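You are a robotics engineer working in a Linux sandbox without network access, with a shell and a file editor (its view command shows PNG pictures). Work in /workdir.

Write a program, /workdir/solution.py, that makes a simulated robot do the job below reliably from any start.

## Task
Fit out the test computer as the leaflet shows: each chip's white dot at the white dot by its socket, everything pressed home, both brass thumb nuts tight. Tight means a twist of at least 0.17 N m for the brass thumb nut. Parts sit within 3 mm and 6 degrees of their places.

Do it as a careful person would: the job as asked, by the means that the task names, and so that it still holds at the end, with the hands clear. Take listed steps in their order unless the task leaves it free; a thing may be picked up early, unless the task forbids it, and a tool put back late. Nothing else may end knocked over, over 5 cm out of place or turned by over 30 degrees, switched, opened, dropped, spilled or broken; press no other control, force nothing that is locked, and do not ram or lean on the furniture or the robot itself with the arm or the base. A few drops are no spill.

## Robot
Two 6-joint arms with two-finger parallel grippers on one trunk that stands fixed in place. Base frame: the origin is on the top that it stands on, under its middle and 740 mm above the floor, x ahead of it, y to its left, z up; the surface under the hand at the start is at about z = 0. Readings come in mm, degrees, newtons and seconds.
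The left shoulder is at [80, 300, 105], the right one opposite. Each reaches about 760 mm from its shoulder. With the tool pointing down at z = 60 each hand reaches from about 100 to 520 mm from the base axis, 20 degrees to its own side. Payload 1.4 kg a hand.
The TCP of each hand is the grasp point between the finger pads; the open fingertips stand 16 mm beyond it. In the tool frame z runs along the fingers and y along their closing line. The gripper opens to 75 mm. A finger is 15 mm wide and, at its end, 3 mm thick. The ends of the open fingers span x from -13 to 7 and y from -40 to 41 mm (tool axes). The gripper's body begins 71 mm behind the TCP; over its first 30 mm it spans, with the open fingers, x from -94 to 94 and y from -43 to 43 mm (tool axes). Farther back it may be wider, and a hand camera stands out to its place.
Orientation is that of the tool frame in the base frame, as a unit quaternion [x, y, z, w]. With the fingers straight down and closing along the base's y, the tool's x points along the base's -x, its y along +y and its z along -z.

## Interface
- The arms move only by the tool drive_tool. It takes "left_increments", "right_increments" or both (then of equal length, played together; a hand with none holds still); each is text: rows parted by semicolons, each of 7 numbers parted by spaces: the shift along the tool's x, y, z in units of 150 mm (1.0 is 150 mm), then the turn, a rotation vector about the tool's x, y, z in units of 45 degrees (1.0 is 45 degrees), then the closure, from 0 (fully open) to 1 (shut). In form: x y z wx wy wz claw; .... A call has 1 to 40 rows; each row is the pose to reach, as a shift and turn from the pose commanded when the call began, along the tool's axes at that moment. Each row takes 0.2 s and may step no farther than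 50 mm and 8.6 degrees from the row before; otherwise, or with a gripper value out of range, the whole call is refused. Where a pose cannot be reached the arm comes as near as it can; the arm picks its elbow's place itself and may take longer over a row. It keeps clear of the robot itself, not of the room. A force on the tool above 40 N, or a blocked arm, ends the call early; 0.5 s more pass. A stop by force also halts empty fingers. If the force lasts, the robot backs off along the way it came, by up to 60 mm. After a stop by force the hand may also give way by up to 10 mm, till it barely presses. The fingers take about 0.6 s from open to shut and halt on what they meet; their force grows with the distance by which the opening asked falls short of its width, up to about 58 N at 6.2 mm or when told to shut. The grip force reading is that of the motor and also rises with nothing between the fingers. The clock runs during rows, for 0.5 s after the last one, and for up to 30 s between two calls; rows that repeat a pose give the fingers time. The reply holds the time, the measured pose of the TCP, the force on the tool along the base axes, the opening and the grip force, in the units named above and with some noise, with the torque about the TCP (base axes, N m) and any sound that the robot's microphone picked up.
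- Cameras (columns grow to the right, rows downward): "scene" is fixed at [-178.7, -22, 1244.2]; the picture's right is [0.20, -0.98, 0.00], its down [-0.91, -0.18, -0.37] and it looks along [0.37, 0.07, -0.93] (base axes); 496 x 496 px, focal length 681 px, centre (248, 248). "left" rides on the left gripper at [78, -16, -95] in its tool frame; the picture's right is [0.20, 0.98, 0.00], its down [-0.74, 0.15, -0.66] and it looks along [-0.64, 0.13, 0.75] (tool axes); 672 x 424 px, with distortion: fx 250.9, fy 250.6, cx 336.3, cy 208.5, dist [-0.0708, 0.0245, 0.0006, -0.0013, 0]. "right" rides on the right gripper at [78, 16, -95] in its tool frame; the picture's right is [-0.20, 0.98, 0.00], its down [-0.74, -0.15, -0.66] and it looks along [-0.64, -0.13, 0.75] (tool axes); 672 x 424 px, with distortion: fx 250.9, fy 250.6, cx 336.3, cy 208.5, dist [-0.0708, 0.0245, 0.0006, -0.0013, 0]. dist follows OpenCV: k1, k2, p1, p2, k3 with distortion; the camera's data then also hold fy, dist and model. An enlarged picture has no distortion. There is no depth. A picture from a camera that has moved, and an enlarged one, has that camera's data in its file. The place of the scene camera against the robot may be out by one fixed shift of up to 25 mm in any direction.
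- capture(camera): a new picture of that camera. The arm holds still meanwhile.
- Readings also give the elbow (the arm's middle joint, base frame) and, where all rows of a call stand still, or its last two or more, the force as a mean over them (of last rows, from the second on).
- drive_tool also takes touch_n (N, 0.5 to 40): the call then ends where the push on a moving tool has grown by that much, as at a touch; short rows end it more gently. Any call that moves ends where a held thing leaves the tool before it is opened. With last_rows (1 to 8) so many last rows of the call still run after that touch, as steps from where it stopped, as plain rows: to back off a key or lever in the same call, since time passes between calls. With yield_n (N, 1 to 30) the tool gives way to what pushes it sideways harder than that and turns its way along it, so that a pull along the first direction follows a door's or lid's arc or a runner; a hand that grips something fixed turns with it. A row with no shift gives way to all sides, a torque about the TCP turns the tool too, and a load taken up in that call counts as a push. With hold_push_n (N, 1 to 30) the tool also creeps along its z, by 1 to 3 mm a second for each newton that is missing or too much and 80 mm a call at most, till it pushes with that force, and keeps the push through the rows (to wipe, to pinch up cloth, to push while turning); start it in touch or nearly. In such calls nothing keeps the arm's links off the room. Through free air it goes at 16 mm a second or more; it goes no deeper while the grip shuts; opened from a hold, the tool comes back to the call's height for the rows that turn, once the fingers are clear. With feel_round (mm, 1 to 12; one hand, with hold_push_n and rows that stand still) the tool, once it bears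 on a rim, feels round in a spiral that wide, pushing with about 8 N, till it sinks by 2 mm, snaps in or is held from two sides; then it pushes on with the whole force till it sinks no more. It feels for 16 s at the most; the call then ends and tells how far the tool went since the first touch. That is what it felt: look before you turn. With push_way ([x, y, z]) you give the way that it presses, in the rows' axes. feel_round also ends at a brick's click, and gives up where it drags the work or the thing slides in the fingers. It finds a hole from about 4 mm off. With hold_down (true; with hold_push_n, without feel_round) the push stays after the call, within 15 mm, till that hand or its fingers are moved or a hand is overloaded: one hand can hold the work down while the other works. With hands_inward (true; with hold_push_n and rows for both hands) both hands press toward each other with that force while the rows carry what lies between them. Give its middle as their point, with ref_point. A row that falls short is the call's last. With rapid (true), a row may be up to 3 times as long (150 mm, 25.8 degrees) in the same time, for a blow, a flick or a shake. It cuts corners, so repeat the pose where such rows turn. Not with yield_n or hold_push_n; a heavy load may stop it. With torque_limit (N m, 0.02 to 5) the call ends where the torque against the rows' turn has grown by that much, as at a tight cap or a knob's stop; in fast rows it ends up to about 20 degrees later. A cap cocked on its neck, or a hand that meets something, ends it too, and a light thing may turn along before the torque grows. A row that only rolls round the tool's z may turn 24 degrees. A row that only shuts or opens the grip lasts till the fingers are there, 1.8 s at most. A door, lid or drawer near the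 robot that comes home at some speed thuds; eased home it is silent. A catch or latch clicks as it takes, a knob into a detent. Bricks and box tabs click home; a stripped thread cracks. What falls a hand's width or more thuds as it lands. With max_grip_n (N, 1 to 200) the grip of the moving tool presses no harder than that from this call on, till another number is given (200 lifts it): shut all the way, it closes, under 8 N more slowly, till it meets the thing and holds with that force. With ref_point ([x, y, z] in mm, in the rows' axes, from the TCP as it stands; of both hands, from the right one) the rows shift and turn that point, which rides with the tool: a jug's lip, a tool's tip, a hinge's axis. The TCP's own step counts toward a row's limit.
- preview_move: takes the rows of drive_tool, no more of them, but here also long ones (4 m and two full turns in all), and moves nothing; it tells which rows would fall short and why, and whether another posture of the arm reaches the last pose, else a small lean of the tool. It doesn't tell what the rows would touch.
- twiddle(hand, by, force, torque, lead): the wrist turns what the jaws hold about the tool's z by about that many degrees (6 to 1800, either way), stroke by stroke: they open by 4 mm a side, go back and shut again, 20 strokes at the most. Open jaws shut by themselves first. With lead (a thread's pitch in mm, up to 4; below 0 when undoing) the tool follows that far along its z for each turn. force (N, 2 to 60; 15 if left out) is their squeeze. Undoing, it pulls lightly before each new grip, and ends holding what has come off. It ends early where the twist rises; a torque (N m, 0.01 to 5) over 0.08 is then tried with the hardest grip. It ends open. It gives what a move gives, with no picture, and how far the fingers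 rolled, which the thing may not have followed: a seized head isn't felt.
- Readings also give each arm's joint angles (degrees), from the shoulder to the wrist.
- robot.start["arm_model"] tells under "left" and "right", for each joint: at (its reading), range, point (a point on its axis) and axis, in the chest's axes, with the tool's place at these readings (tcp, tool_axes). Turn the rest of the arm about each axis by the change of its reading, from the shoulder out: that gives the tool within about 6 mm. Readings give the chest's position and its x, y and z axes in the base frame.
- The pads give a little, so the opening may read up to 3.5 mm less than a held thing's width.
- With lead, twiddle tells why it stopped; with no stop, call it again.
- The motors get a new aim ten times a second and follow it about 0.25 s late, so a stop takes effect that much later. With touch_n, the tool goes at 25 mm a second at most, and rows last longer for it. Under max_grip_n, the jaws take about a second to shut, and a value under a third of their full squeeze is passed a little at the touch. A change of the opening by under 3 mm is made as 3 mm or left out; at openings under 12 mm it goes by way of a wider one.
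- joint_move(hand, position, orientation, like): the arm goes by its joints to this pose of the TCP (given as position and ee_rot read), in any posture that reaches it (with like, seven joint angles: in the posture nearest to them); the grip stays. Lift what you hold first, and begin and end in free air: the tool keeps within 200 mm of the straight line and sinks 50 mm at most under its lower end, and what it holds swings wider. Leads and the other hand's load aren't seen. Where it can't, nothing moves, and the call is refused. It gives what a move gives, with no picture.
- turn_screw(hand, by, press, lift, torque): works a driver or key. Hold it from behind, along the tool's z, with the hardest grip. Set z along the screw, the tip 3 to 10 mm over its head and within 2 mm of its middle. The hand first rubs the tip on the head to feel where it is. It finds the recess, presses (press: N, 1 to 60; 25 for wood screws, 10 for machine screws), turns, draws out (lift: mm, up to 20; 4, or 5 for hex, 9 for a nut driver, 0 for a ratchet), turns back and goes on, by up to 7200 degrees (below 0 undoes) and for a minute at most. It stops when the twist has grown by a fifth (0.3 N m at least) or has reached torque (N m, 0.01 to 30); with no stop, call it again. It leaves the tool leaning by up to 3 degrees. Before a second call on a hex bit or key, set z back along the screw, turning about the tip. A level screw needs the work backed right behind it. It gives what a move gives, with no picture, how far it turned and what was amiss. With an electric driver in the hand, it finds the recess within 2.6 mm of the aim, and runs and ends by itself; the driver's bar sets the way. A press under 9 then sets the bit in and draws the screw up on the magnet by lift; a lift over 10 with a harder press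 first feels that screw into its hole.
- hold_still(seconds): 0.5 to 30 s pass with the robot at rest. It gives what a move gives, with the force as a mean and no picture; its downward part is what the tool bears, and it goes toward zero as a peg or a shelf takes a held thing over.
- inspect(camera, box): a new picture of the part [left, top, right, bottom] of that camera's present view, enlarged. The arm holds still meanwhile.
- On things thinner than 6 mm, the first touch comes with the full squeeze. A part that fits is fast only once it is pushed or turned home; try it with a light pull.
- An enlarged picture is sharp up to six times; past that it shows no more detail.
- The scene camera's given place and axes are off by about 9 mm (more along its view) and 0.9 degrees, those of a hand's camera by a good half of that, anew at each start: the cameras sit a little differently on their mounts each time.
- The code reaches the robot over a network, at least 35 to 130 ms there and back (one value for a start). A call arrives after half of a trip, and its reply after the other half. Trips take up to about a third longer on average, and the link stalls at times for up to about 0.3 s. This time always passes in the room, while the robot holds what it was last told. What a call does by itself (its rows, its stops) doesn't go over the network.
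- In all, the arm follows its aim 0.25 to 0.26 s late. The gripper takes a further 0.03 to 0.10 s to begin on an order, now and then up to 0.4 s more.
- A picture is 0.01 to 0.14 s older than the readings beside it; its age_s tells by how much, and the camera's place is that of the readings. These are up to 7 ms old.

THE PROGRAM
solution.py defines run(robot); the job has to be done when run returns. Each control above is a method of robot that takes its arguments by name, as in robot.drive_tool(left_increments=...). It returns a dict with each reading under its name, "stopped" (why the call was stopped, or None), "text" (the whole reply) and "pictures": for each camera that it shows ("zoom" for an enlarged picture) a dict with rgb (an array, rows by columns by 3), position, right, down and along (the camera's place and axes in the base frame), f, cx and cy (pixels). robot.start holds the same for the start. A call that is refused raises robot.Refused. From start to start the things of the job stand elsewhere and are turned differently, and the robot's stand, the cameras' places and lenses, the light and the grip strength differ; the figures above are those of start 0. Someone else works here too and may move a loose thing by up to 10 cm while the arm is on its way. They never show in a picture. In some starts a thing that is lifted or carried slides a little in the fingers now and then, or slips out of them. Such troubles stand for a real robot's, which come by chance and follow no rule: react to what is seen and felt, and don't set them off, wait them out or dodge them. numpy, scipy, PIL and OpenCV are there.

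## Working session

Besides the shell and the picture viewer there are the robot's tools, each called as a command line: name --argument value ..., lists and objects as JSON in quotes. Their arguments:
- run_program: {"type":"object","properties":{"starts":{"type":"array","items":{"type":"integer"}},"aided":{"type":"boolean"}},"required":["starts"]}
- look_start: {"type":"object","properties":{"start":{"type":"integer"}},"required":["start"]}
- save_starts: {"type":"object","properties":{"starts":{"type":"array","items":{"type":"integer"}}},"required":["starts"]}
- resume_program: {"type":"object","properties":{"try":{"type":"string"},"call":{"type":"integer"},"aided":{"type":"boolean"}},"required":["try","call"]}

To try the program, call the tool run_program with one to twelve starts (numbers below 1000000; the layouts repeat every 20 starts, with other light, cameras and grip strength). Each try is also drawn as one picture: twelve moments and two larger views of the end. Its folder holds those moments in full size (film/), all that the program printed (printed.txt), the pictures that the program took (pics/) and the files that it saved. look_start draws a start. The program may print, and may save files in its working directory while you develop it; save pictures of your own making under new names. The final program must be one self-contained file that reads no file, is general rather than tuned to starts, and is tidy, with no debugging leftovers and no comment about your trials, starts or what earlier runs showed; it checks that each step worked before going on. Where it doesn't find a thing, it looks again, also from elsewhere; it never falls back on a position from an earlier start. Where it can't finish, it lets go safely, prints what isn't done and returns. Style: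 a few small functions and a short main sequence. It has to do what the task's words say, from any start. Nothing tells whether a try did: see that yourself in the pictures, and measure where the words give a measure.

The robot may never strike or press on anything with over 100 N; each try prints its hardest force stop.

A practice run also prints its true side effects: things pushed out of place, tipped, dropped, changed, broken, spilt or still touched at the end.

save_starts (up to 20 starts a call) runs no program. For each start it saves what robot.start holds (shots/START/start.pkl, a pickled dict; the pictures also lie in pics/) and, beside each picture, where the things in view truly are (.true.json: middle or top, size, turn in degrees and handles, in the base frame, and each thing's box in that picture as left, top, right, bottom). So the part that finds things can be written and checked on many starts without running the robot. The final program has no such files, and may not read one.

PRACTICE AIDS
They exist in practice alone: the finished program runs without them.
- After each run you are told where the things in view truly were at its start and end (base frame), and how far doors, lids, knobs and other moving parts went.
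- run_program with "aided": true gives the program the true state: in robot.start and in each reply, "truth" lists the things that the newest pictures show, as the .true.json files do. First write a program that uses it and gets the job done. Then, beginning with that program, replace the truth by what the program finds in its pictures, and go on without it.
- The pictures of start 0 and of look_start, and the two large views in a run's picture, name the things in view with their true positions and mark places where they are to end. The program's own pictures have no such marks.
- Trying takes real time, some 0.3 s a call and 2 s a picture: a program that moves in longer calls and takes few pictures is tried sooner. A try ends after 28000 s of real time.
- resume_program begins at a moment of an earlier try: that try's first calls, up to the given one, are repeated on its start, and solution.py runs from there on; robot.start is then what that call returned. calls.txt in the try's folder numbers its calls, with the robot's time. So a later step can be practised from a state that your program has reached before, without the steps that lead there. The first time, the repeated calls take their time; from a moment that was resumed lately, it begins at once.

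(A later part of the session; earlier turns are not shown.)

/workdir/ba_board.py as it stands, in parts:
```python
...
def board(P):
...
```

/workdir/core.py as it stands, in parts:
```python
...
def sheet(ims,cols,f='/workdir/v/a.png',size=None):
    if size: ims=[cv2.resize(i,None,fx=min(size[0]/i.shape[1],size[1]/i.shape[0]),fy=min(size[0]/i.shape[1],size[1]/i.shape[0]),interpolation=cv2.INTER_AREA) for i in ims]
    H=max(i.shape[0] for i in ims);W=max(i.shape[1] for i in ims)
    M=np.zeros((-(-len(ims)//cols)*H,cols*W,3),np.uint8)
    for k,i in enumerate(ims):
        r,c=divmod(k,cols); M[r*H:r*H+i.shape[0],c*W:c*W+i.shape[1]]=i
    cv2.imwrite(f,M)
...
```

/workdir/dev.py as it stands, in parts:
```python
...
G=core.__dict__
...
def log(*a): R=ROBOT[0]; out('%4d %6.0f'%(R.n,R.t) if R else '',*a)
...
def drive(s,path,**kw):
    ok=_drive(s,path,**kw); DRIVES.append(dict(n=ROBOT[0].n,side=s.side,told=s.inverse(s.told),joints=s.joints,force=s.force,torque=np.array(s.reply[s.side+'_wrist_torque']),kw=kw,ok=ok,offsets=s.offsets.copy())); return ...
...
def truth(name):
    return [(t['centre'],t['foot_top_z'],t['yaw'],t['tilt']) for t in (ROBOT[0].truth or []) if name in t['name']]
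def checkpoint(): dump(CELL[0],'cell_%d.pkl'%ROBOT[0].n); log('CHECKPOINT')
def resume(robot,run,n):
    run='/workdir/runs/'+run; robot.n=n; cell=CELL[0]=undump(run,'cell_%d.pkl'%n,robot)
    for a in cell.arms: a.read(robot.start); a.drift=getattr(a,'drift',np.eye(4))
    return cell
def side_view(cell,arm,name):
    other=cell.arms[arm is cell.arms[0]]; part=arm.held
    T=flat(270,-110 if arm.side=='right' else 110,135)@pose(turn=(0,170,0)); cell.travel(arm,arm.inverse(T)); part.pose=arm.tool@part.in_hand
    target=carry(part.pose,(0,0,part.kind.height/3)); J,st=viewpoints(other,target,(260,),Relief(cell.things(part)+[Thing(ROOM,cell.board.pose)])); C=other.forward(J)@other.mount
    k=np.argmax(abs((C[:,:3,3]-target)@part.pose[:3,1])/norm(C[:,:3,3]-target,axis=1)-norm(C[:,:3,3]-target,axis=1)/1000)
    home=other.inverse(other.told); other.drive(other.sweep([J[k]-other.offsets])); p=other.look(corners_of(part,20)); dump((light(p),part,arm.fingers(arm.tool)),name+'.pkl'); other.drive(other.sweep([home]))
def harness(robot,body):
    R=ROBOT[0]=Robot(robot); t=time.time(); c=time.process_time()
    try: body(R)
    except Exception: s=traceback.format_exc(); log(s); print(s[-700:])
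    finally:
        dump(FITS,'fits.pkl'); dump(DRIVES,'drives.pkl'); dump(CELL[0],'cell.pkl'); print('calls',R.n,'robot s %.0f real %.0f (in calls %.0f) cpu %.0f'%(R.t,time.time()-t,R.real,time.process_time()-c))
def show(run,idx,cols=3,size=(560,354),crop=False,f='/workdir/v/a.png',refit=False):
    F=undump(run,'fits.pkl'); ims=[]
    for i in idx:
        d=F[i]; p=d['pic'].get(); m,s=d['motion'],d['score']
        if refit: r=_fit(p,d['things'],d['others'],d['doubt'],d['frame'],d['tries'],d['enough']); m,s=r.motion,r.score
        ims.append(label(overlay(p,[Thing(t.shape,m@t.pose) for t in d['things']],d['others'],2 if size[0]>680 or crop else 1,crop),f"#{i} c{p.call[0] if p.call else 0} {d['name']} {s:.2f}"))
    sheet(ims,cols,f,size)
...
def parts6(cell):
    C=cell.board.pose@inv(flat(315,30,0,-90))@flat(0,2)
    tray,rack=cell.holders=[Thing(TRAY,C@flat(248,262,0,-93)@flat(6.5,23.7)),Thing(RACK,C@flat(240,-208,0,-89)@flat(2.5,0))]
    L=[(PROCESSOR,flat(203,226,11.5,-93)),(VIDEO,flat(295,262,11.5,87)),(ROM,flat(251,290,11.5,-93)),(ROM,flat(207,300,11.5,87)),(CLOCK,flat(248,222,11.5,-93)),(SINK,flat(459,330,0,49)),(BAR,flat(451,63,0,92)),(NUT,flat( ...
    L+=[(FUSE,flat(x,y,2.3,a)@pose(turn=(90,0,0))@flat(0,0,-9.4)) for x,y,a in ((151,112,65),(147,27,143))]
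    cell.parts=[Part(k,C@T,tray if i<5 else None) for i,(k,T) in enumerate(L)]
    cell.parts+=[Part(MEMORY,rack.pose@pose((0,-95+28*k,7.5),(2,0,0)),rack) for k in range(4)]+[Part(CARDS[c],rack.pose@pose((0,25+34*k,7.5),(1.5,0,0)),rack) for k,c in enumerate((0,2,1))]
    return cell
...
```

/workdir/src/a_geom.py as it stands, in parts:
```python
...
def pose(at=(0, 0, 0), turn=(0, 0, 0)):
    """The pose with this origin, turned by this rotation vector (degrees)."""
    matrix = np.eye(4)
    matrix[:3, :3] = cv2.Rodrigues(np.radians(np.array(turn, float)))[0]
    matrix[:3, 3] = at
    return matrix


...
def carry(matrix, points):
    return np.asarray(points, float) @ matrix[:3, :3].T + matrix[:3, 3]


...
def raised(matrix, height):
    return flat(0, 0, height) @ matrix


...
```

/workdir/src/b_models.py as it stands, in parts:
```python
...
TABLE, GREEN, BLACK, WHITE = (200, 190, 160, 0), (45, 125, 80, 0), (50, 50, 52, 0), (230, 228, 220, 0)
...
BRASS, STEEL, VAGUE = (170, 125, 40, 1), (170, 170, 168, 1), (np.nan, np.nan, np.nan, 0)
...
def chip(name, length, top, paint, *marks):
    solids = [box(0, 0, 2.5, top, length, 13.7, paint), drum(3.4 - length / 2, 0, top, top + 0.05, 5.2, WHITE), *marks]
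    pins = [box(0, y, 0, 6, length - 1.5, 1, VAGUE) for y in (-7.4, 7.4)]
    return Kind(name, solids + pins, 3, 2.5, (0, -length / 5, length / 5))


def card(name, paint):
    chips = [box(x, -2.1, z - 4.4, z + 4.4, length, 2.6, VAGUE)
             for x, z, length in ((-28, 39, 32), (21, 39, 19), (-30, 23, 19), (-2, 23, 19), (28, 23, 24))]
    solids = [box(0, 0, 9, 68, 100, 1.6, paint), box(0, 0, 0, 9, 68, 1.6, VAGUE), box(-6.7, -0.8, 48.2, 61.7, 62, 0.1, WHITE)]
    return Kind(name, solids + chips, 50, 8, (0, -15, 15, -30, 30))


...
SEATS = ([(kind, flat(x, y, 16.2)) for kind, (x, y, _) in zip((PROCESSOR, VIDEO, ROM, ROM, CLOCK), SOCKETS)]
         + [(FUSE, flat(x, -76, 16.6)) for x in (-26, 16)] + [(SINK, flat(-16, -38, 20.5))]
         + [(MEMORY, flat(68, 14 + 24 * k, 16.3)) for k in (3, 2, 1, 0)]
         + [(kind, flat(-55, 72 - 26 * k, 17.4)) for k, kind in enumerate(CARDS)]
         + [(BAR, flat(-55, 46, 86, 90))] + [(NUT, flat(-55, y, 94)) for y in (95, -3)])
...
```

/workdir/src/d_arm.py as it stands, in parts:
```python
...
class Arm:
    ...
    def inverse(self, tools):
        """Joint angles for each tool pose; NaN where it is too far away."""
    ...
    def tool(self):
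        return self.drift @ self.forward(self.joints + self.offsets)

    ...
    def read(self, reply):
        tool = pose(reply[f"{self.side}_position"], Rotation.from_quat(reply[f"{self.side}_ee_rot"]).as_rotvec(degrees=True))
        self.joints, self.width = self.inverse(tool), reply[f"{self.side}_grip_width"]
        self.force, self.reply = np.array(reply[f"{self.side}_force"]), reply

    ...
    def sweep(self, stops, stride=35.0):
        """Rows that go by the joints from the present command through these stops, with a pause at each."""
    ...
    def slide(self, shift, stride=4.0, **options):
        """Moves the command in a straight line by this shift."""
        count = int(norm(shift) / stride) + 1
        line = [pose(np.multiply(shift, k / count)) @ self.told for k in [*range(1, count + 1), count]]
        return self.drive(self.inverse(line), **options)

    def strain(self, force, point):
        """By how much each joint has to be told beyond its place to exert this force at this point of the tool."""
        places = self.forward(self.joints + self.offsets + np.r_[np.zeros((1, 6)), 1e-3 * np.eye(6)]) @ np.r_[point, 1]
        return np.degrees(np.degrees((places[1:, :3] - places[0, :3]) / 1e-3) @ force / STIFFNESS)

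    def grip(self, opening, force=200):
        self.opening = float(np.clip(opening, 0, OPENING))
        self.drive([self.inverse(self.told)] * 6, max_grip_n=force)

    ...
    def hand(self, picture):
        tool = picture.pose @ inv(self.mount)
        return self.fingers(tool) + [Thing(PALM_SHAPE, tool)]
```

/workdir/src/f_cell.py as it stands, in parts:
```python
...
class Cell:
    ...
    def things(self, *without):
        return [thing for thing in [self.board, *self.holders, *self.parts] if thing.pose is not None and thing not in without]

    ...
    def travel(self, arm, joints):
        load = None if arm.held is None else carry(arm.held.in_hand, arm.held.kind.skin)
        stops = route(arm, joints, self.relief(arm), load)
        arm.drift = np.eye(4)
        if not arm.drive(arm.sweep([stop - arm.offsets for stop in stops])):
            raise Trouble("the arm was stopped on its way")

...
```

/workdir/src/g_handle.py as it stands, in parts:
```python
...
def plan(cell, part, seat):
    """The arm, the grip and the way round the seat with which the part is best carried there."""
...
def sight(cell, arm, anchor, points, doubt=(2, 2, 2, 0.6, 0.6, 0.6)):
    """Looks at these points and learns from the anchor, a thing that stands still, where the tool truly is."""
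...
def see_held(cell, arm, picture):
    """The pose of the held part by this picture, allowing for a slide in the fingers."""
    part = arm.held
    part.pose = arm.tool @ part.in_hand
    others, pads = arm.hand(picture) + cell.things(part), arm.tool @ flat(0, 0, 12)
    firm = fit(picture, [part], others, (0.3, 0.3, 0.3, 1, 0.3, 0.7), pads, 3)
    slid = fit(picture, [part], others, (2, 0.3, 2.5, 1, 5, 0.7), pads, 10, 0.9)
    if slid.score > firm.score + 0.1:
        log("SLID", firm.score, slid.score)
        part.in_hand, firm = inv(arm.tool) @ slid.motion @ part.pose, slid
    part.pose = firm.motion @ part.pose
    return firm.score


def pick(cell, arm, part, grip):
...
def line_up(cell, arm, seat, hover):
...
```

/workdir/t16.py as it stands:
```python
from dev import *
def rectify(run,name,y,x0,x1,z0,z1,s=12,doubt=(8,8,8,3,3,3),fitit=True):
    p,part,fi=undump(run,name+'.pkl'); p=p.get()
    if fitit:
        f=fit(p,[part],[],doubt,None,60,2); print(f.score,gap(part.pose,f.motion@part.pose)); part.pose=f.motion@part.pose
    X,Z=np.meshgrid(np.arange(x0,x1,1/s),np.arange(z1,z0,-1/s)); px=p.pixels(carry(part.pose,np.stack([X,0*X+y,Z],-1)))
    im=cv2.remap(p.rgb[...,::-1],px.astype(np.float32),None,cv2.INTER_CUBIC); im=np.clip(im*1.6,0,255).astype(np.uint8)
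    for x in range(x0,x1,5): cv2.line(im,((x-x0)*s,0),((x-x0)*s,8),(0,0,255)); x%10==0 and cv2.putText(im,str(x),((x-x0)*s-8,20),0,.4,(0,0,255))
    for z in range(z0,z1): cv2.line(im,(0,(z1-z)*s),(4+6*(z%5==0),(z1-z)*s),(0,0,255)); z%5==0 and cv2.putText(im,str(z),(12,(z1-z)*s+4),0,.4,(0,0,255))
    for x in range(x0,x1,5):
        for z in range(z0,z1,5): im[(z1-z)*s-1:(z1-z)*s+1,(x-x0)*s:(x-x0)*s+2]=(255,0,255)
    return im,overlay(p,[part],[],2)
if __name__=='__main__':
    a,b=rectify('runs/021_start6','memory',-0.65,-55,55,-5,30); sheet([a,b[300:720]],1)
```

```bash
cd /workdir; grep -v 'sight_' runs/022*/log.txt | cut -c1-250
```

```text
  56      0 PLAN memory module right [  -1.     -1.25   27.   -180.      0.      0.  ]
  59    140    fit#0 sight RACK 0.96 n=271 [-0.  -0.8 -1.8 -0.4  0.1 -0.2] 0.1s
  59    140    fit#1 see_part memory module 0.64 n=110 [-0.4 -0.2 -0.   0.  -1.8 -0. ] 0.2s
  61    142    fit#2 sight RACK 0.98 n=295 [-0.3  0.5 -0.2 -0.   0.3  0. ] 0.1s
  61    142    fit#3 see_part memory module 0.61 n=196 [ 0.6  0.4  0.  -0.   1.8  0.1] 0.2s
  63    144    fit#4 sight RACK 0.93 n=273 [-0.3  0.   0.4 -0.1 -0.3  0.1] 0.1s
  63    144    fit#5 see_part memory module 0.61 n=178 [ 0.  -0.2 -0.   0.   0.2 -0.1] 0.2s
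  64    147 gripped [ 0.23 -0.    0.47  0.    0.22 -0.  ] 2.6
  65    149 CHECKPOINT
  67    152    fit#6 sight BOARD 0.84 n=699 [-2.4 -3.1 -2.5 -0.4  0.2  0.3] 0.1s
  67    152    fit#7 see_held memory module 0.45 n=113 [ 0.4  0.3  0.1 -0.1 -1.1  0.4] 0.1s
  67    152    fit#8 see_held memory module 0.68 n=130 [ 0.7  1.5 -1.3  0.5 -1.2  0.3] 0.4s
  67    152 SLID 0.45458552310806416 0.6772746030337068
  67    152 miss [ -2.99  -2.13 -11.43  -0.81   1.5    0.09] in hand [ 0. -0.  0. -0. -0.  0.]
  72    161    fit#9 sight BOARD 0.86 n=599 [ 0.1  0.3  0.5 -0.1  0.1  0. ] 0.1s
  72    161    fit#10 see_held memory module 0.84 n=121 [ 0.3 -0.2  0.  -0.   0.1  0.1] 0.0s
  72    161    fit#11 see_held memory module 0.83 n=127 [ 0.3 -0.5  0.3 -0.3  0.  -0.1] 0.4s
  72    161 miss [ 0.08  0.61  0.5  -0.27 -0.01  0.04] in hand [ 0.28 -0.22  0.   -0.04  0.12  0.06]
  72    161 CHECKPOINT
  73    164 down [ 0.91 -0.18  4.06  0.59 -0.48  0.11] [3.3 3.4 4.4] [([400.0, -39.0, 35.0], [22.0, 47.0], -90.0, 1)]
  74    165 push 4 [ 0.26  0.34  3.03  0.83 -0.57  0.1 ] [-1.1 -1.8  5. ] [0.07, -0.02, 0.03]
  75    166 push 8 [ 0.51  0.58  2.12  0.91 -0.49  0.1 ] [ 1.  -0.1  8.9] [0.02, 0.03, 0.0]
  76    168 push 12 [-0.11  1.8   0.39  1.16 -0.58  0.09] [ 2.8  2.4 14.4] [-0.11, 0.06, 0.02]
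  77    169 push 16 [-0.07  1.83 -1.49  1.   -0.25  0.1 ] [-1.7 -1.8 14.5] [0.08, -0.07, 0.03]
  78    170 push 20 [-0.76  2.62 -4.18  0.92 -0.01  0.02] [-0.2 -0.2 17.1] [0.1, 0.0, 0.01]
  79    172 push 25 [-0.98  2.86 -5.39  1.01  0.24  0.1 ] [-2.5 -2.4 21.6] [0.16, -0.09, 0.08]
  80    174 push 30 [-1.28  2.97 -6.29  1.01  0.24  0.18] [-2.  -1.4 25.1] [-0.03, -0.05, 0.06]
  81    176 relaxed [ 0.11  0.78 -0.95  0.68 -0.24  0.11] [-2.  -1.7  1.1]
  82    176    fit#12 sight BOARD 0.81 n=523 [-0.3 -0.4  0.  -0.2  0.4  0.1] 0.1s
  82    176    fit#13 see_held memory module 0.83 n=115 [ 0.4 -0.4 -0.1  0.   0.2  0.1] 0.0s
  82    176    fit#14 see_held memory module 0.82 n=114 [ 0.4 -0.8  0.  -0.5  0.2  0. ] 0.4s
  82    176 left [ 0.35  0.78 -0.73  0.96 -0.59  0.11] [([146.0, -208.0, 20.0], [7.0, 32.0], -89.0, 2), ([174.0, -208.0, 20.0], [7.0, 32.0], -89.0, 2), ([202.0, -208.0, 20.0], [7.0, 32.0], -89.0, 2), ([400.0, -38.0, 29.0], [17.0, 42.0], -90.0, 1)]
  83    178 pull 3 [ 0.41 -0.11 -0.23  0.9  -0.66  0.06] [-4.8 -4.7 -4.5]
  84    179 pull 6 [ 0.83 -0.66  0.58  0.81 -0.73  0.06] [ 0.4 -0.2 -6.1]
  88    185    fit#15 sight BOARD 0.87 n=840 [ 0.5 -0.9 -0.2 -0.1  0.3 -0.1] 0.1s
  88    185    fit#16 body memory module 0.70 n=159 [ 0.1  0.1 -0.3  0.1 -0.   0.1] 0.2s
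  88    185 pressed [ 0.12  0.13 -0.27  0.12 -0.02  0.11] [([146.0, -208.0, 20.0], [7.0, 32.0], -89.0, 2), ([174.0, -208.0, 20.0], [7.0, 32.0], -89.0, 2), ([202.0, -208.0, 20.0], [7.0, 32.0], -89.0, 2), ([400.0, -38.0, 29.0], [17.0, 42.0], -90.0, 0)]
  88    185 PLAN memory module right [  -1.     -1.25   27.   -180.      0.      0.  ]
  91    191    fit#17 sight RACK 0.98 n=232 [ 0.2 -0.5 -1.4 -0.5  0.2 -0.3] 0.1s
  91    191    fit#18 see_part memory module 0.62 n=125 [-0.  -0.1 -0.  -0.   0.2  0.1] 0.2s
  93    193    fit#19 sight RACK 0.97 n=252 [-0.7  1.  -0.2 -0.1  0.   0.2] 0.0s
  93    193    fit#20 see_part memory module 0.67 n=131 [-0.  -0.  -0.  -0.  -0.1  0.1] 0.2s
  95    196    fit#21 sight RACK 0.97 n=270 [-0.2 -0.   0.1 -0.1  0.   0. ] 0.0s
  95    196    fit#22 see_part memory module 0.65 n=172 [ 0.1  0.  -0.  -0.   0.1  0.1] 0.2s
  96    198 gripped [ 0.08  0.   -0.06 -0.    0.2  -0.  ] 2.8
  97    200 CHECKPOINT
  99    203    fit#23 sight BOARD 0.88 n=772 [-0.5 -3.4 -2.6 -0.1  0.1  0.1] 0.2s
  99    203    fit#24 see_held memory module 0.61 n=127 [ 0.8  0.1  0.  -0.   0.   0.8] 0.1s
  99    203    fit#25 see_held memory module 0.63 n=126 [ 0.9  0.9 -0.1  1.1 -0.1  0.9] 0.5s
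  99    203 miss [ -0.56  -3.14 -13.05   0.01   0.45  -0.68] in hand [ 0.8   0.12  0.04 -0.04  0.02  0.81]
 104    212    fit#26 sight BOARD 0.82 n=681 [-1.7  1.8  0.4 -0.  -0.2  0.2] 0.1s
 104    212    fit#27 see_held memory module 0.63 n=145 [ 0.1  0.1 -0.  -0.   0.4  0.7] 0.1s
 104    212    fit#28 see_held memory module 0.70 n=133 [ 0.   0.2 -0.3 -0.2  0.6  0.7] 0.5s
 104    212 miss [-0.36  2.13  0.39  0.05 -0.67  0.32] in hand [ 0.1   0.14 -0.03 -0.02  0.4   0.65]
 109    221    fit#29 sight BOARD 0.84 n=720 [ 0.  -0.2 -0.1 -0.   0.   0.1] 0.1s
 109    221    fit#30 see_held memory module 0.65 n=143 [-0.2 -0.   0.  -0.   0.9  0.7] 0.1s
 109    221    fit#31 see_held memory module 0.70 n=138 [-0.2 -0.2 -0.3 -0.6  1.2  0.7] 0.6s
 109    221 miss [ 0.06  0.22 -0.62  0.02 -0.37  0.02] in hand [-0.18 -0.01  0.01 -0.03  0.94  0.7 ]
 109    221 CHECKPOINT
 110    224 down [-0.28 -0.65  4.94 -0.04 -0.11  0.3 ] [2.7 0.7 6.2] [([400.0, -38.0, 29.0], [17.0, 42.0], -90.0, 0)]
 111    225 push 4 [-0.74 -0.71  3.73  0.05 -0.03  0.3 ] [-1.8 -1.2  6.5] [0.1, -0.04, 0.07]
 112    226 push 8 [-1.1  -0.11  2.43  0.05  0.13  0.3 ] [-0.8 -0.3 12.1] [-0.06, 0.03, 0.03]
 113    228 push 12 [-1.26  0.32  0.62  0.13  0.04  0.38] [ 0.9  0.7 14.6] [0.04, 0.09, 0.06]
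 114    229 push 16 [-1.3   0.37 -2.17  0.05  0.29  0.38] [-1.4 -1.  16.4] [-0.14, -0.02, 0.01]
 115    231 push 20 [-1.43  0.43 -2.66 -0.03  0.37  0.3 ] [-0.3 -0.6 19.6] [-0.18, -0.02, 0.07]
 116    232 push 25 [-1.74  0.7  -3.75 -0.1   0.61  0.3 ] [-1.8 -1.5 24.3] [0.05, -0.12, 0.1]
 117    234 push 30 [-3.93  0.24 -5.6  -0.34  1.02  0.47] [-0.3 -0.5 29. ] [0.0, -0.05, 0.06]
 118    236 relaxed [-0.04 -0.89  0.08 -0.28  0.14  0.3 ] [0.2 0.7 3.6]
 119    236    fit#32 sight BOARD 0.81 n=591 [ 0.5 -0.7 -0.2 -0.3 -0.1  0. ] 0.1s
 119    236    fit#33 see_held memory module 0.72 n=126 [ 0.7 -0.  -0.1 -0.  -1.   0.2] 0.1s
 119    236    fit#34 see_held memory module 0.83 n=120 [ 0.7  0.6 -0.9  0.3 -0.7  0.4] 0.5s
 119    236 SLID 0.7161325669319953 0.8267607617246236
 119    236 left [ 0.29  0.29 -1.04  0.35 -1.33  0.04] [([146.0, -208.0, 20.0], [7.0, 32.0], -89.0, 2), ([174.0, -208.0, 20.0], [7.0, 32.0], -89.0, 2), ([376.0, -38.0, 29.0], [17.0, 41.0], -90.0, 1), ([400.0, -38.0, 29.0], [17.0, 42.0], -90.0, 0)]
 120    238 pull 3 [-0.74 -0.75  1.11 -0.18  0.27  0.31] [-1.4 -0.4 -2.9]
 121    240 pull 6 [-1.09 -1.07  1.63 -0.27  0.19  0.47] [ 0.4 -0.7 -5.4]
 125    246    fit#35 sight BOARD 0.82 n=483 [-0.1 -0.5  1.   0.2  0.7  0.1] 0.1s
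 125    246    fit#36 body memory module 0.81 n=211 [ 0.2  0.  -0.2 -0.1  0.2 -0.1] 0.0s
 125    246 pressed [ 0.25  0.01 -0.25 -0.12  0.18 -0.09] [([146.0, -208.0, 20.0], [7.0, 32.0], -89.0, 2), ([174.0, -208.0, 20.0], [7.0, 32.0], -89.0, 2), ([376.0, -38.0, 29.0], [17.0, 42.0], -90.0, 1), ([400.0, -38.0, 29.0], [17.0, 42.0], -90.0, 0)]
 125    246 PLAN red card right [  18.51   -0.03   67.43 -177.27    0.     31.26]
 128    251    fit#37 sight RACK 0.89 n=408 [ 0.2 -2.3 -2.9 -0.3  0.1 -0.4] 0.1s
 128    251    fit#38 see_part red card 0.42 n=139 [ 0.1 -0.1  0.   0.   0.1 -0. ] 0.2s
 130    253    fit#39 sight RACK 0.78 n=456 [-0.9  0.7 -0.5 -0.1  0.1  0.2] 0.1s
 130    253    fit#40 see_part red card 0.46 n=163 [ 0. -0. -0.  0. -0.  0.] 0.2s
 132    255    fit#41 sight RACK 0.79 n=464 [0.  0.4 0.2 0.1 0.1 0. ] 0.1s
 132    255    fit#42 see_part red card 0.37 n=191 [ 0.  -0.  -0.   0.  -0.1 -0. ] 0.3s
 133    258 gripped [ 0.98  0.    0.67 -0.    0.35 -0.  ] 0.7
 134    260 CHECKPOINT
 136    268   REPLY drive_tool {} | None | left hand out of reach, approached as far as the arm can: row 15 (row 15: the arm would meet the other arm; short by 8.0 mm and 2.0 degrees) / left joints allow a turn about the tool's z of: [60.0, 0.0]
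 140    276    fit#43 sight BOARD 0.92 n=684 [ 0.5 -0.  -1.1  0.2 -0.1  0.2] 0.1s
 140    276    fit#44 see_held red card 0.40 n=90 [ 0.3 -0.   0.  -0.  -0.3  0.8] 0.1s
 140    276    fit#45 see_held red card 0.38 n=91 [ 0.4  0.1  1.2  0.7 -0.4  0.6] 0.3s
 140    276 miss [ -0.91   1.13 -10.03   0.29   0.17  -0.08] in hand [ 0.27 -0.03  0.02 -0.01 -0.28  0.76]
 145    284    fit#46 sight BOARD 0.92 n=636 [-0.1 -0.4  0.2  0.   0.1 -0.1] 0.1s
 145    284    fit#47 see_held red card 0.44 n=86 [-0.1 -0.1 -0.1 -0.   0.1  0.2] 0.1s
 145    284    fit#48 see_held red card 0.55 n=84 [-0.1 -1.  -0.2 -0.   0.1  0.2] 0.4s
 145    284 SLID 0.44123924063610725 0.5469051543271802
 145    284 miss [ 0.71  0.42  0.    0.09 -0.39  0.41] in hand [ 0. -0.  0.  0.  0. -0.]
 149    291    fit#49 sight BOARD 0.93 n=674 [-0.   0.1 -0.3  0.  -0.  -0. ] 0.1s
 149    291    fit#50 see_held red card 0.44 n=89 [ 0.1 -0.2 -0.1 -0.  -0.   0.1] 0.1s
 149    291    fit#51 see_held red card 0.48 n=92 [ 0.2 -0.2  0.8  0.8 -0.1  0. ] 0.4s
 149    291 miss [-0.24 -0.11  0.1   0.16 -0.02 -0.25] in hand [ 0.08 -0.16 -0.07 -0.03 -0.01  0.13]
 149    291 CHECKPOINT
 150    294 down [-0.55  0.63  7.21  0.51 -0.49  0.32] [1.1 1.6 3.9] [([385.0, 86.0, 59.0], [25.0, 93.0], -90.0, 1)]
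 151    296 push 4 [-0.76 -0.09  6.01  0.42 -0.71  0.12] [-0.9 -1.8  4.4] [0.14, 0.02, 0.07]
 152    298 push 8 [-0.79 -0.7   5.01  0.42 -0.71  0.12] [2.4 1.  9.7] [0.07, 0.07, 0.07]
 153    299 push 12 [-1.52 -1.31  3.36  0.09 -0.56  0.23] [-1.  -1.2 12.4] [0.19, -0.01, 0.05]
 154    301 push 16 [-2.42 -1.5   2.11 -0.24 -0.25  0.37] [-0.1 -0.3 15.9] [0.27, -0.01, 0.11]
 155    303 push 20 [-2.68 -3.13 -0.32 -0.49 -0.15  0.31] [-2.9 -3.7 18.2] [0.36, -0.02, 0.05]
 156    305 push 25 [-4.14 -5.03 -3.38 -0.98  0.35  0.33] [-2.1 -2.6 21.6] [0.43, -0.04, 0.09]
 157    306 push 30 [ -5.    -6.08 -10.05  -1.55   0.77   0.33] [-1.3 -1.7 25.1] [0.27, -0.04, 0.08]
 158    310 relaxed [-0.44 -1.36  0.41 -0.16 -0.46  0.17] [-3.3 -3.5 -1.1]
 159    310    fit#52 sight BOARD 0.90 n=675 [-0.3 -0.1 -0.4 -0.1  0.  -0. ] 0.1s
 159    310    fit#53 see_held red card 0.48 n=95 [ 0.1  0.1  0.1  0.1  0.1 -0.1] 0.1s
 159    310    fit#54 see_held red card 0.56 n=89 [ 0.   0.5  1.   1.3  0.1 -0.1] 0.4s
 159    310 left [-0.22 -1.01  1.02 -0.02 -0.41 -0.05] [([386.0, 85.0, 52.0], [18.0, 86.0], -90.0, 1)]
 160    312 pull 3 [-0.   -1.06  1.6  -0.01 -0.6   0.28] [ 0.  -0.1 -2.1]
 161    314 pull 6 [ 0.69 -1.07  2.21  0.07 -0.68  0.26] [ 0.2 -0.2 -4.9]
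 165    320    fit#55 sight BOARD 0.77 n=890 [ 1.  -0.4  0.6 -0.1  0.1  0. ] 0.1s
 165    320    fit#56 body red card 0.58 n=233 [ 0.1  0.1 -0.7  0.3 -0.4 -0.1] 0.4s
 165    320 pressed [ 0.06  0.1  -0.7   0.28 -0.41 -0.1 ] [([386.0, 85.0, 52.0], [19.0, 86.0], -90.0, 1)]
```

```bash
cd /workdir; python -c "
from t16 import *
a,b=rectify('runs/022_start6','red',-0.8,-60,60,-5,75,s=8); sheet([a,cv2.resize(b,None,fx=.7,fy=.7)],1,'v/b.png')
show('runs/022_start6',[7,10,42,50,36,56],cols=2,size=(672,424))"
```

```text
0.5978443356674069 [ 3.16  4.37  1.17  2.94 -0.42 -0.24]
```

View /workdir/v/b.png

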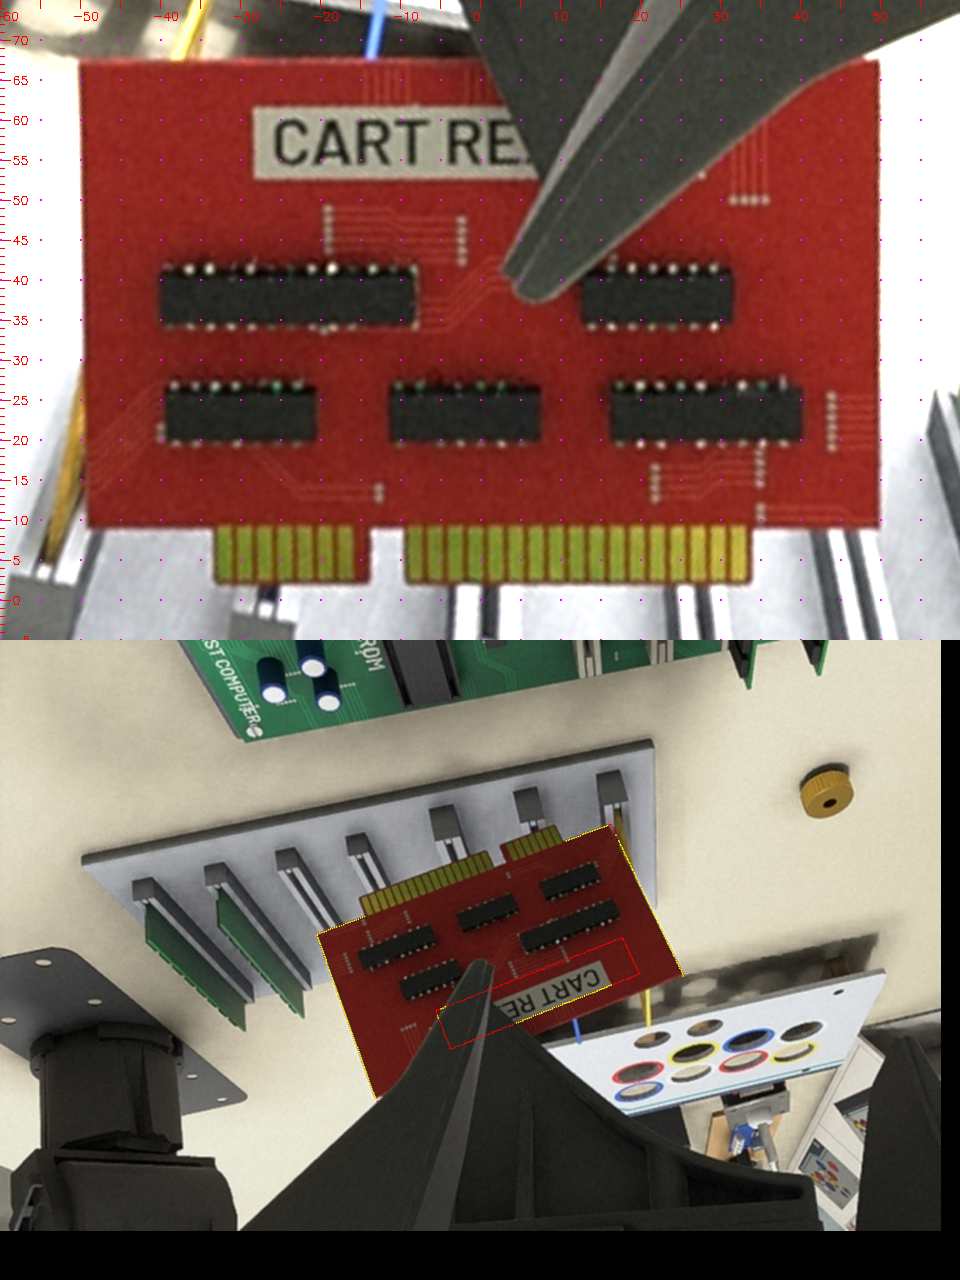

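View /workdir/v/a.png

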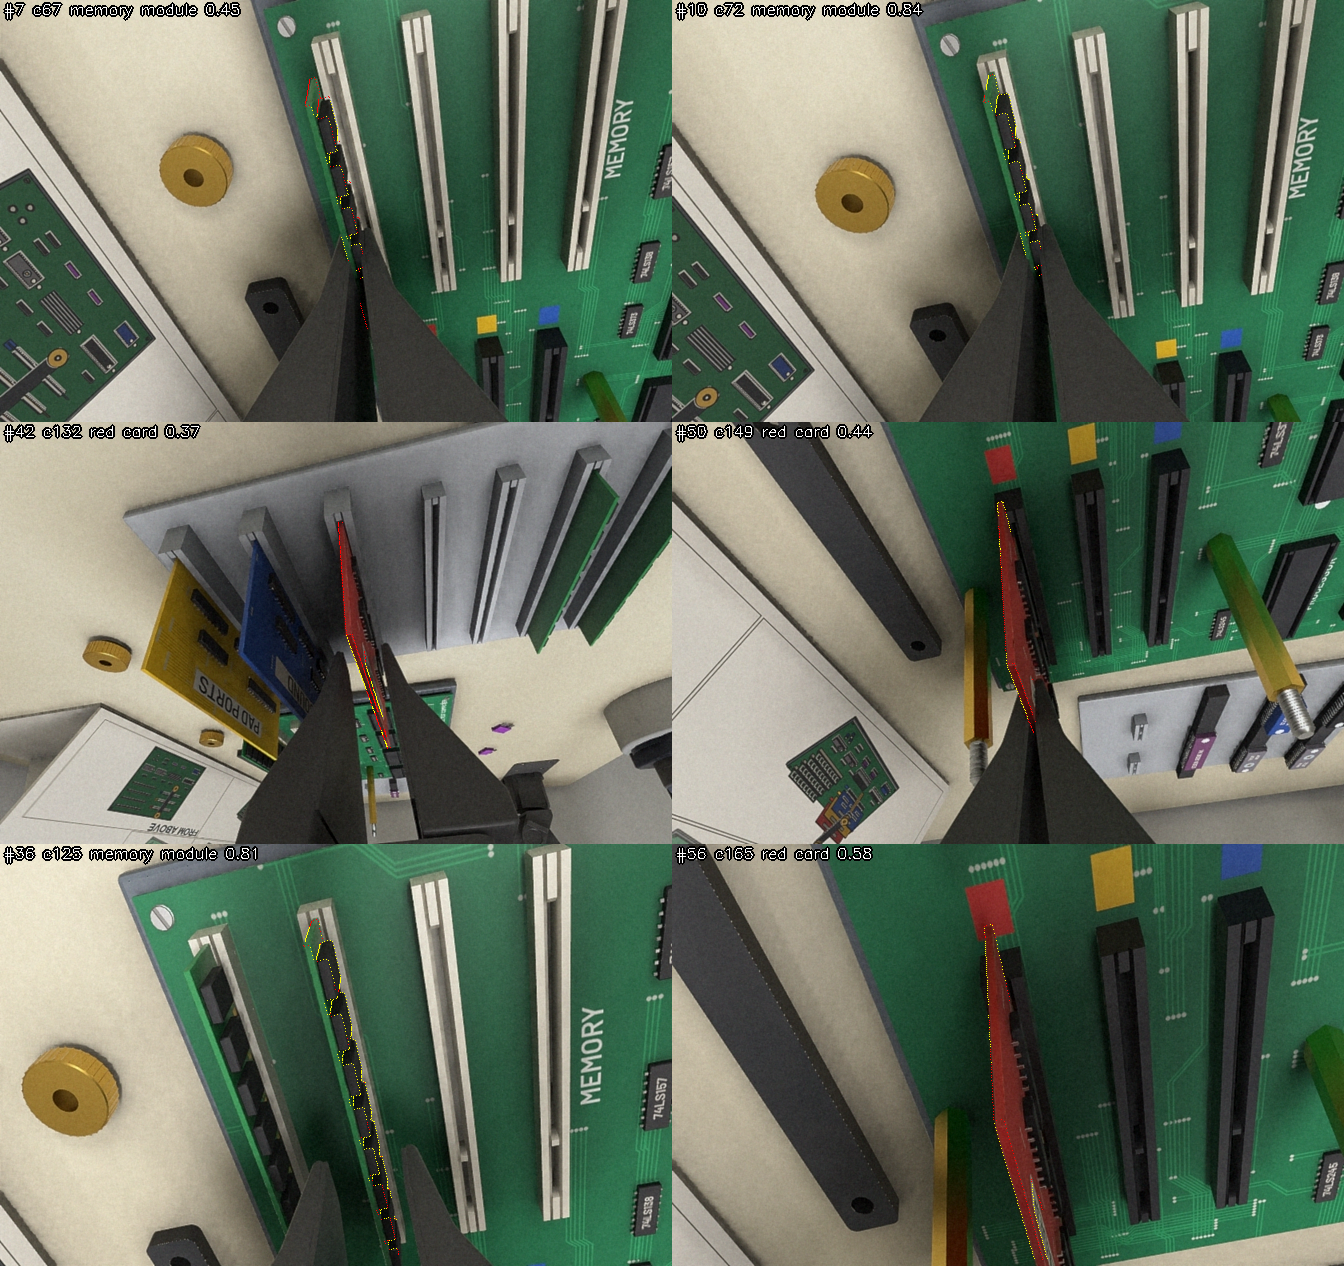

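```bash
cd /workdir; python - <<'E'
s=open('src/b_models.py').read()
s=s.replace("solids = [box(0, 0, 9, 68, 100, 1.6, paint), box(0, 0, 0, 9, 68, 1.6, VAGUE), box(-6.7, -0.8, 48.2, 61.7, 62, 0.1, WHITE)]","solids = [box(0, 0, 7.2, 68, 100, 1.6, paint), box(0, 0, 0, 7.2, 68, 1.6, VAGUE)]").replace("solids + chips, 50, 8,","solids + chips, 50, 7.2,").replace("72 - 26 * k, 17.4","72 - 26 * k, 18.2").replace("((-28, 39, 32), (21, 39, 19)","((-26, 39, 34), (21, 39, 19)").replace("solids + pins, 3,","solids + pins, 3.8,")
open('src/b_models.py','w').write(s)
s=open('src/g_handle.py').read()
s=s.replace("(0.3, 0.3, 0.3, 1, 0.3, 0.7), pads, 3)","(0.3, 0.7, 0.3, 1, 0.3, 1), pads, 4)").replace("(2, 0.3, 2.5, 1, 5, 0.7), pads, 10, 0.9)","(2, 0.7, 2.5, 1, 5, 1), pads, 10, 0.9)")
open('src/g_handle.py','w').write(s)
E
cat > solution.py <<'E'
import sys; sys.path.insert(0,'/workdir')
from dev import *
def body(robot):
    cell=parts6(resume(robot,'020_start6',56))
    for pi,si,name in ((2,2,'rom'),(1,1,'video'),(4,4,'clock'),(5,7,'sink')):
        part=cell.parts[pi]; seat=cell.board.pose@SEATS[si][1]; arm,grip,seat=plan(cell,part,seat); log('PLAN',part.kind.name,arm.side,gap(np.eye(4),grip))
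        pick(cell,arm,part,grip); checkpoint()
        if name=='sink': side_view(cell,arm,name)
        cell.travel(arm,arm.inverse(raised(seat,part.kind.depth+14)@inv(part.in_hand)))
        line_up(cell,arm,seat,part.kind.depth+4); around=carry(seat, list(itertools.product((-45, 45), (-30, 30), (0,)))); held=inv(arm.tool)@part.pose; checkpoint()
        at=lambda:gap(seat,arm.tool@held)
        arm.slide((0,0,-part.kind.depth-4-4),2); log('down',at(),arm.force,truth(name)[-1:])
        q0=arm.inverse(arm.told)
        for n in (8,12,16,20,25,30):
            arm.drive(arm.sweep([q0+arm.strain((0,0,-n),part.in_hand[:3,3])],4)); log('push',n,at(),arm.force,arm.reply[arm.side+'_wrist_torque'])
        arm.drive(arm.sweep([q0],10)); log('relaxed',at(),arm.force)
        see_held(cell,arm,sight(cell,arm,cell.board,around)); log('left',gap(seat,part.pose),truth(name)); q1=arm.joints
        for n in (3,6) if name=='video' else (3,5,7,9,12,15,20):
            arm.drive(arm.sweep([q1+arm.strain((0,0,n),part.in_hand[:3,3])],4)); log('pull',n,at(),arm.force)
            if at()[2]>7: break
        arm.drive(arm.sweep([q0],4))
        arm.grip(part.kind.width+12); arm.slide((0,0,30)); arm.held=None; part.pose=seat
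        p=sight(cell,arm,cell.board,around); f=G['fit'](p,[part],arm.hand(p)+cell.things(part),(.5,.3,2,1,1,.3),None,6); log('pressed',gap(seat,f.motion@seat),truth(name))
def run(robot): harness(robot,body)
E
```

```text
(no output)
```

resume_program --try "runs/020_start6" --call 56 --aided true

```text
start 6: the program ran to its end; ended at 367 s after 136 calls; force stops 0; side effects: none; picture: runs/023_start6/film.png
truly, at the start (base frame, mm): card clamp bar middle [451.0, 63.0, 4.0], turned 2.0 degrees; processor chip middle [203.0, 226.0, 16.0], turned -93.0 degrees; video chip middle [295.0, 262.0, 16.0], turned 87.0 degrees; test rom chip middle [207.0, 300.0, 16.0], turned 87.0 degrees; test rom chip middle [251.0, 290.0, 16.0], turned -93.0 degrees; clock chip middle [248.0, 222.0, 18.0], turned -93.0 degrees; heat sink middle [459.0, 330.0, 6.0], turned 49.0 degrees; blade fuse middle [147.0, 27.0, 3.0], turned 143.0 degrees; blade fuse middle [151.0, 112.0, 3.0], turned 65.0 degrees; memory module middle [146.0, -208.0, 20.0], turned -89.0 degrees; memory module middle [174.0, -208.0, 20.0], turned -89.0 degrees; memory module middle [202.0, -208.0, 20.0], turned -89.0 degrees; memory module middle [230.0, -208.0, 20.0], turned -89.0 degrees; blue plug-in card middle [300.0, -207.0, 41.0], turned -89.0 degrees; yellow plug-in card middle [334.0, -207.0, 41.0], turned -89.0 degrees; red plug-in card middle [266.0, -207.0, 41.0], turned -89.0 degrees
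truly, at the end (base frame, mm): card clamp bar middle [451.0, 63.0, 4.0], turned 2.0 degrees; processor chip middle [203.0, 226.0, 16.0], turned -94.0 degrees; video chip middle [277.0, 46.0, 20.0], turned -90.0 degrees; test rom chip middle [277.0, -16.0, 21.0], turned -90.0 degrees; heat sink middle [283.0, 47.0, 30.0], turned -91.0 degrees; blade fuse middle [147.0, 27.0, 3.0], turned 143.0 degrees; blade fuse middle [151.0, 112.0, 3.0], turned 65.0 degrees; memory module middle [146.0, -208.0, 20.0], turned -89.0 degrees; memory module middle [174.0, -208.0, 20.0], turned -89.0 degrees; memory module middle [202.0, -208.0, 20.0], turned -89.0 degrees; memory module middle [230.0, -208.0, 20.0], turned -89.0 degrees; blue plug-in card middle [300.0, -207.0, 41.0], turned -89.0 degrees; yellow plug-in card middle [334.0, -207.0, 41.0], turned -89.0 degrees; red plug-in card middle [266.0, -207.0, 41.0], turned -89.0 degrees; brass thumb nut middle [456.0, -52.0, 7.0], turned -144.0 degrees; brass thumb nut middle [434.0, -195.0, 7.0], turned -156.0 degrees
calls 192 robot s 367 real 117 (in calls 92) cpu 25
```

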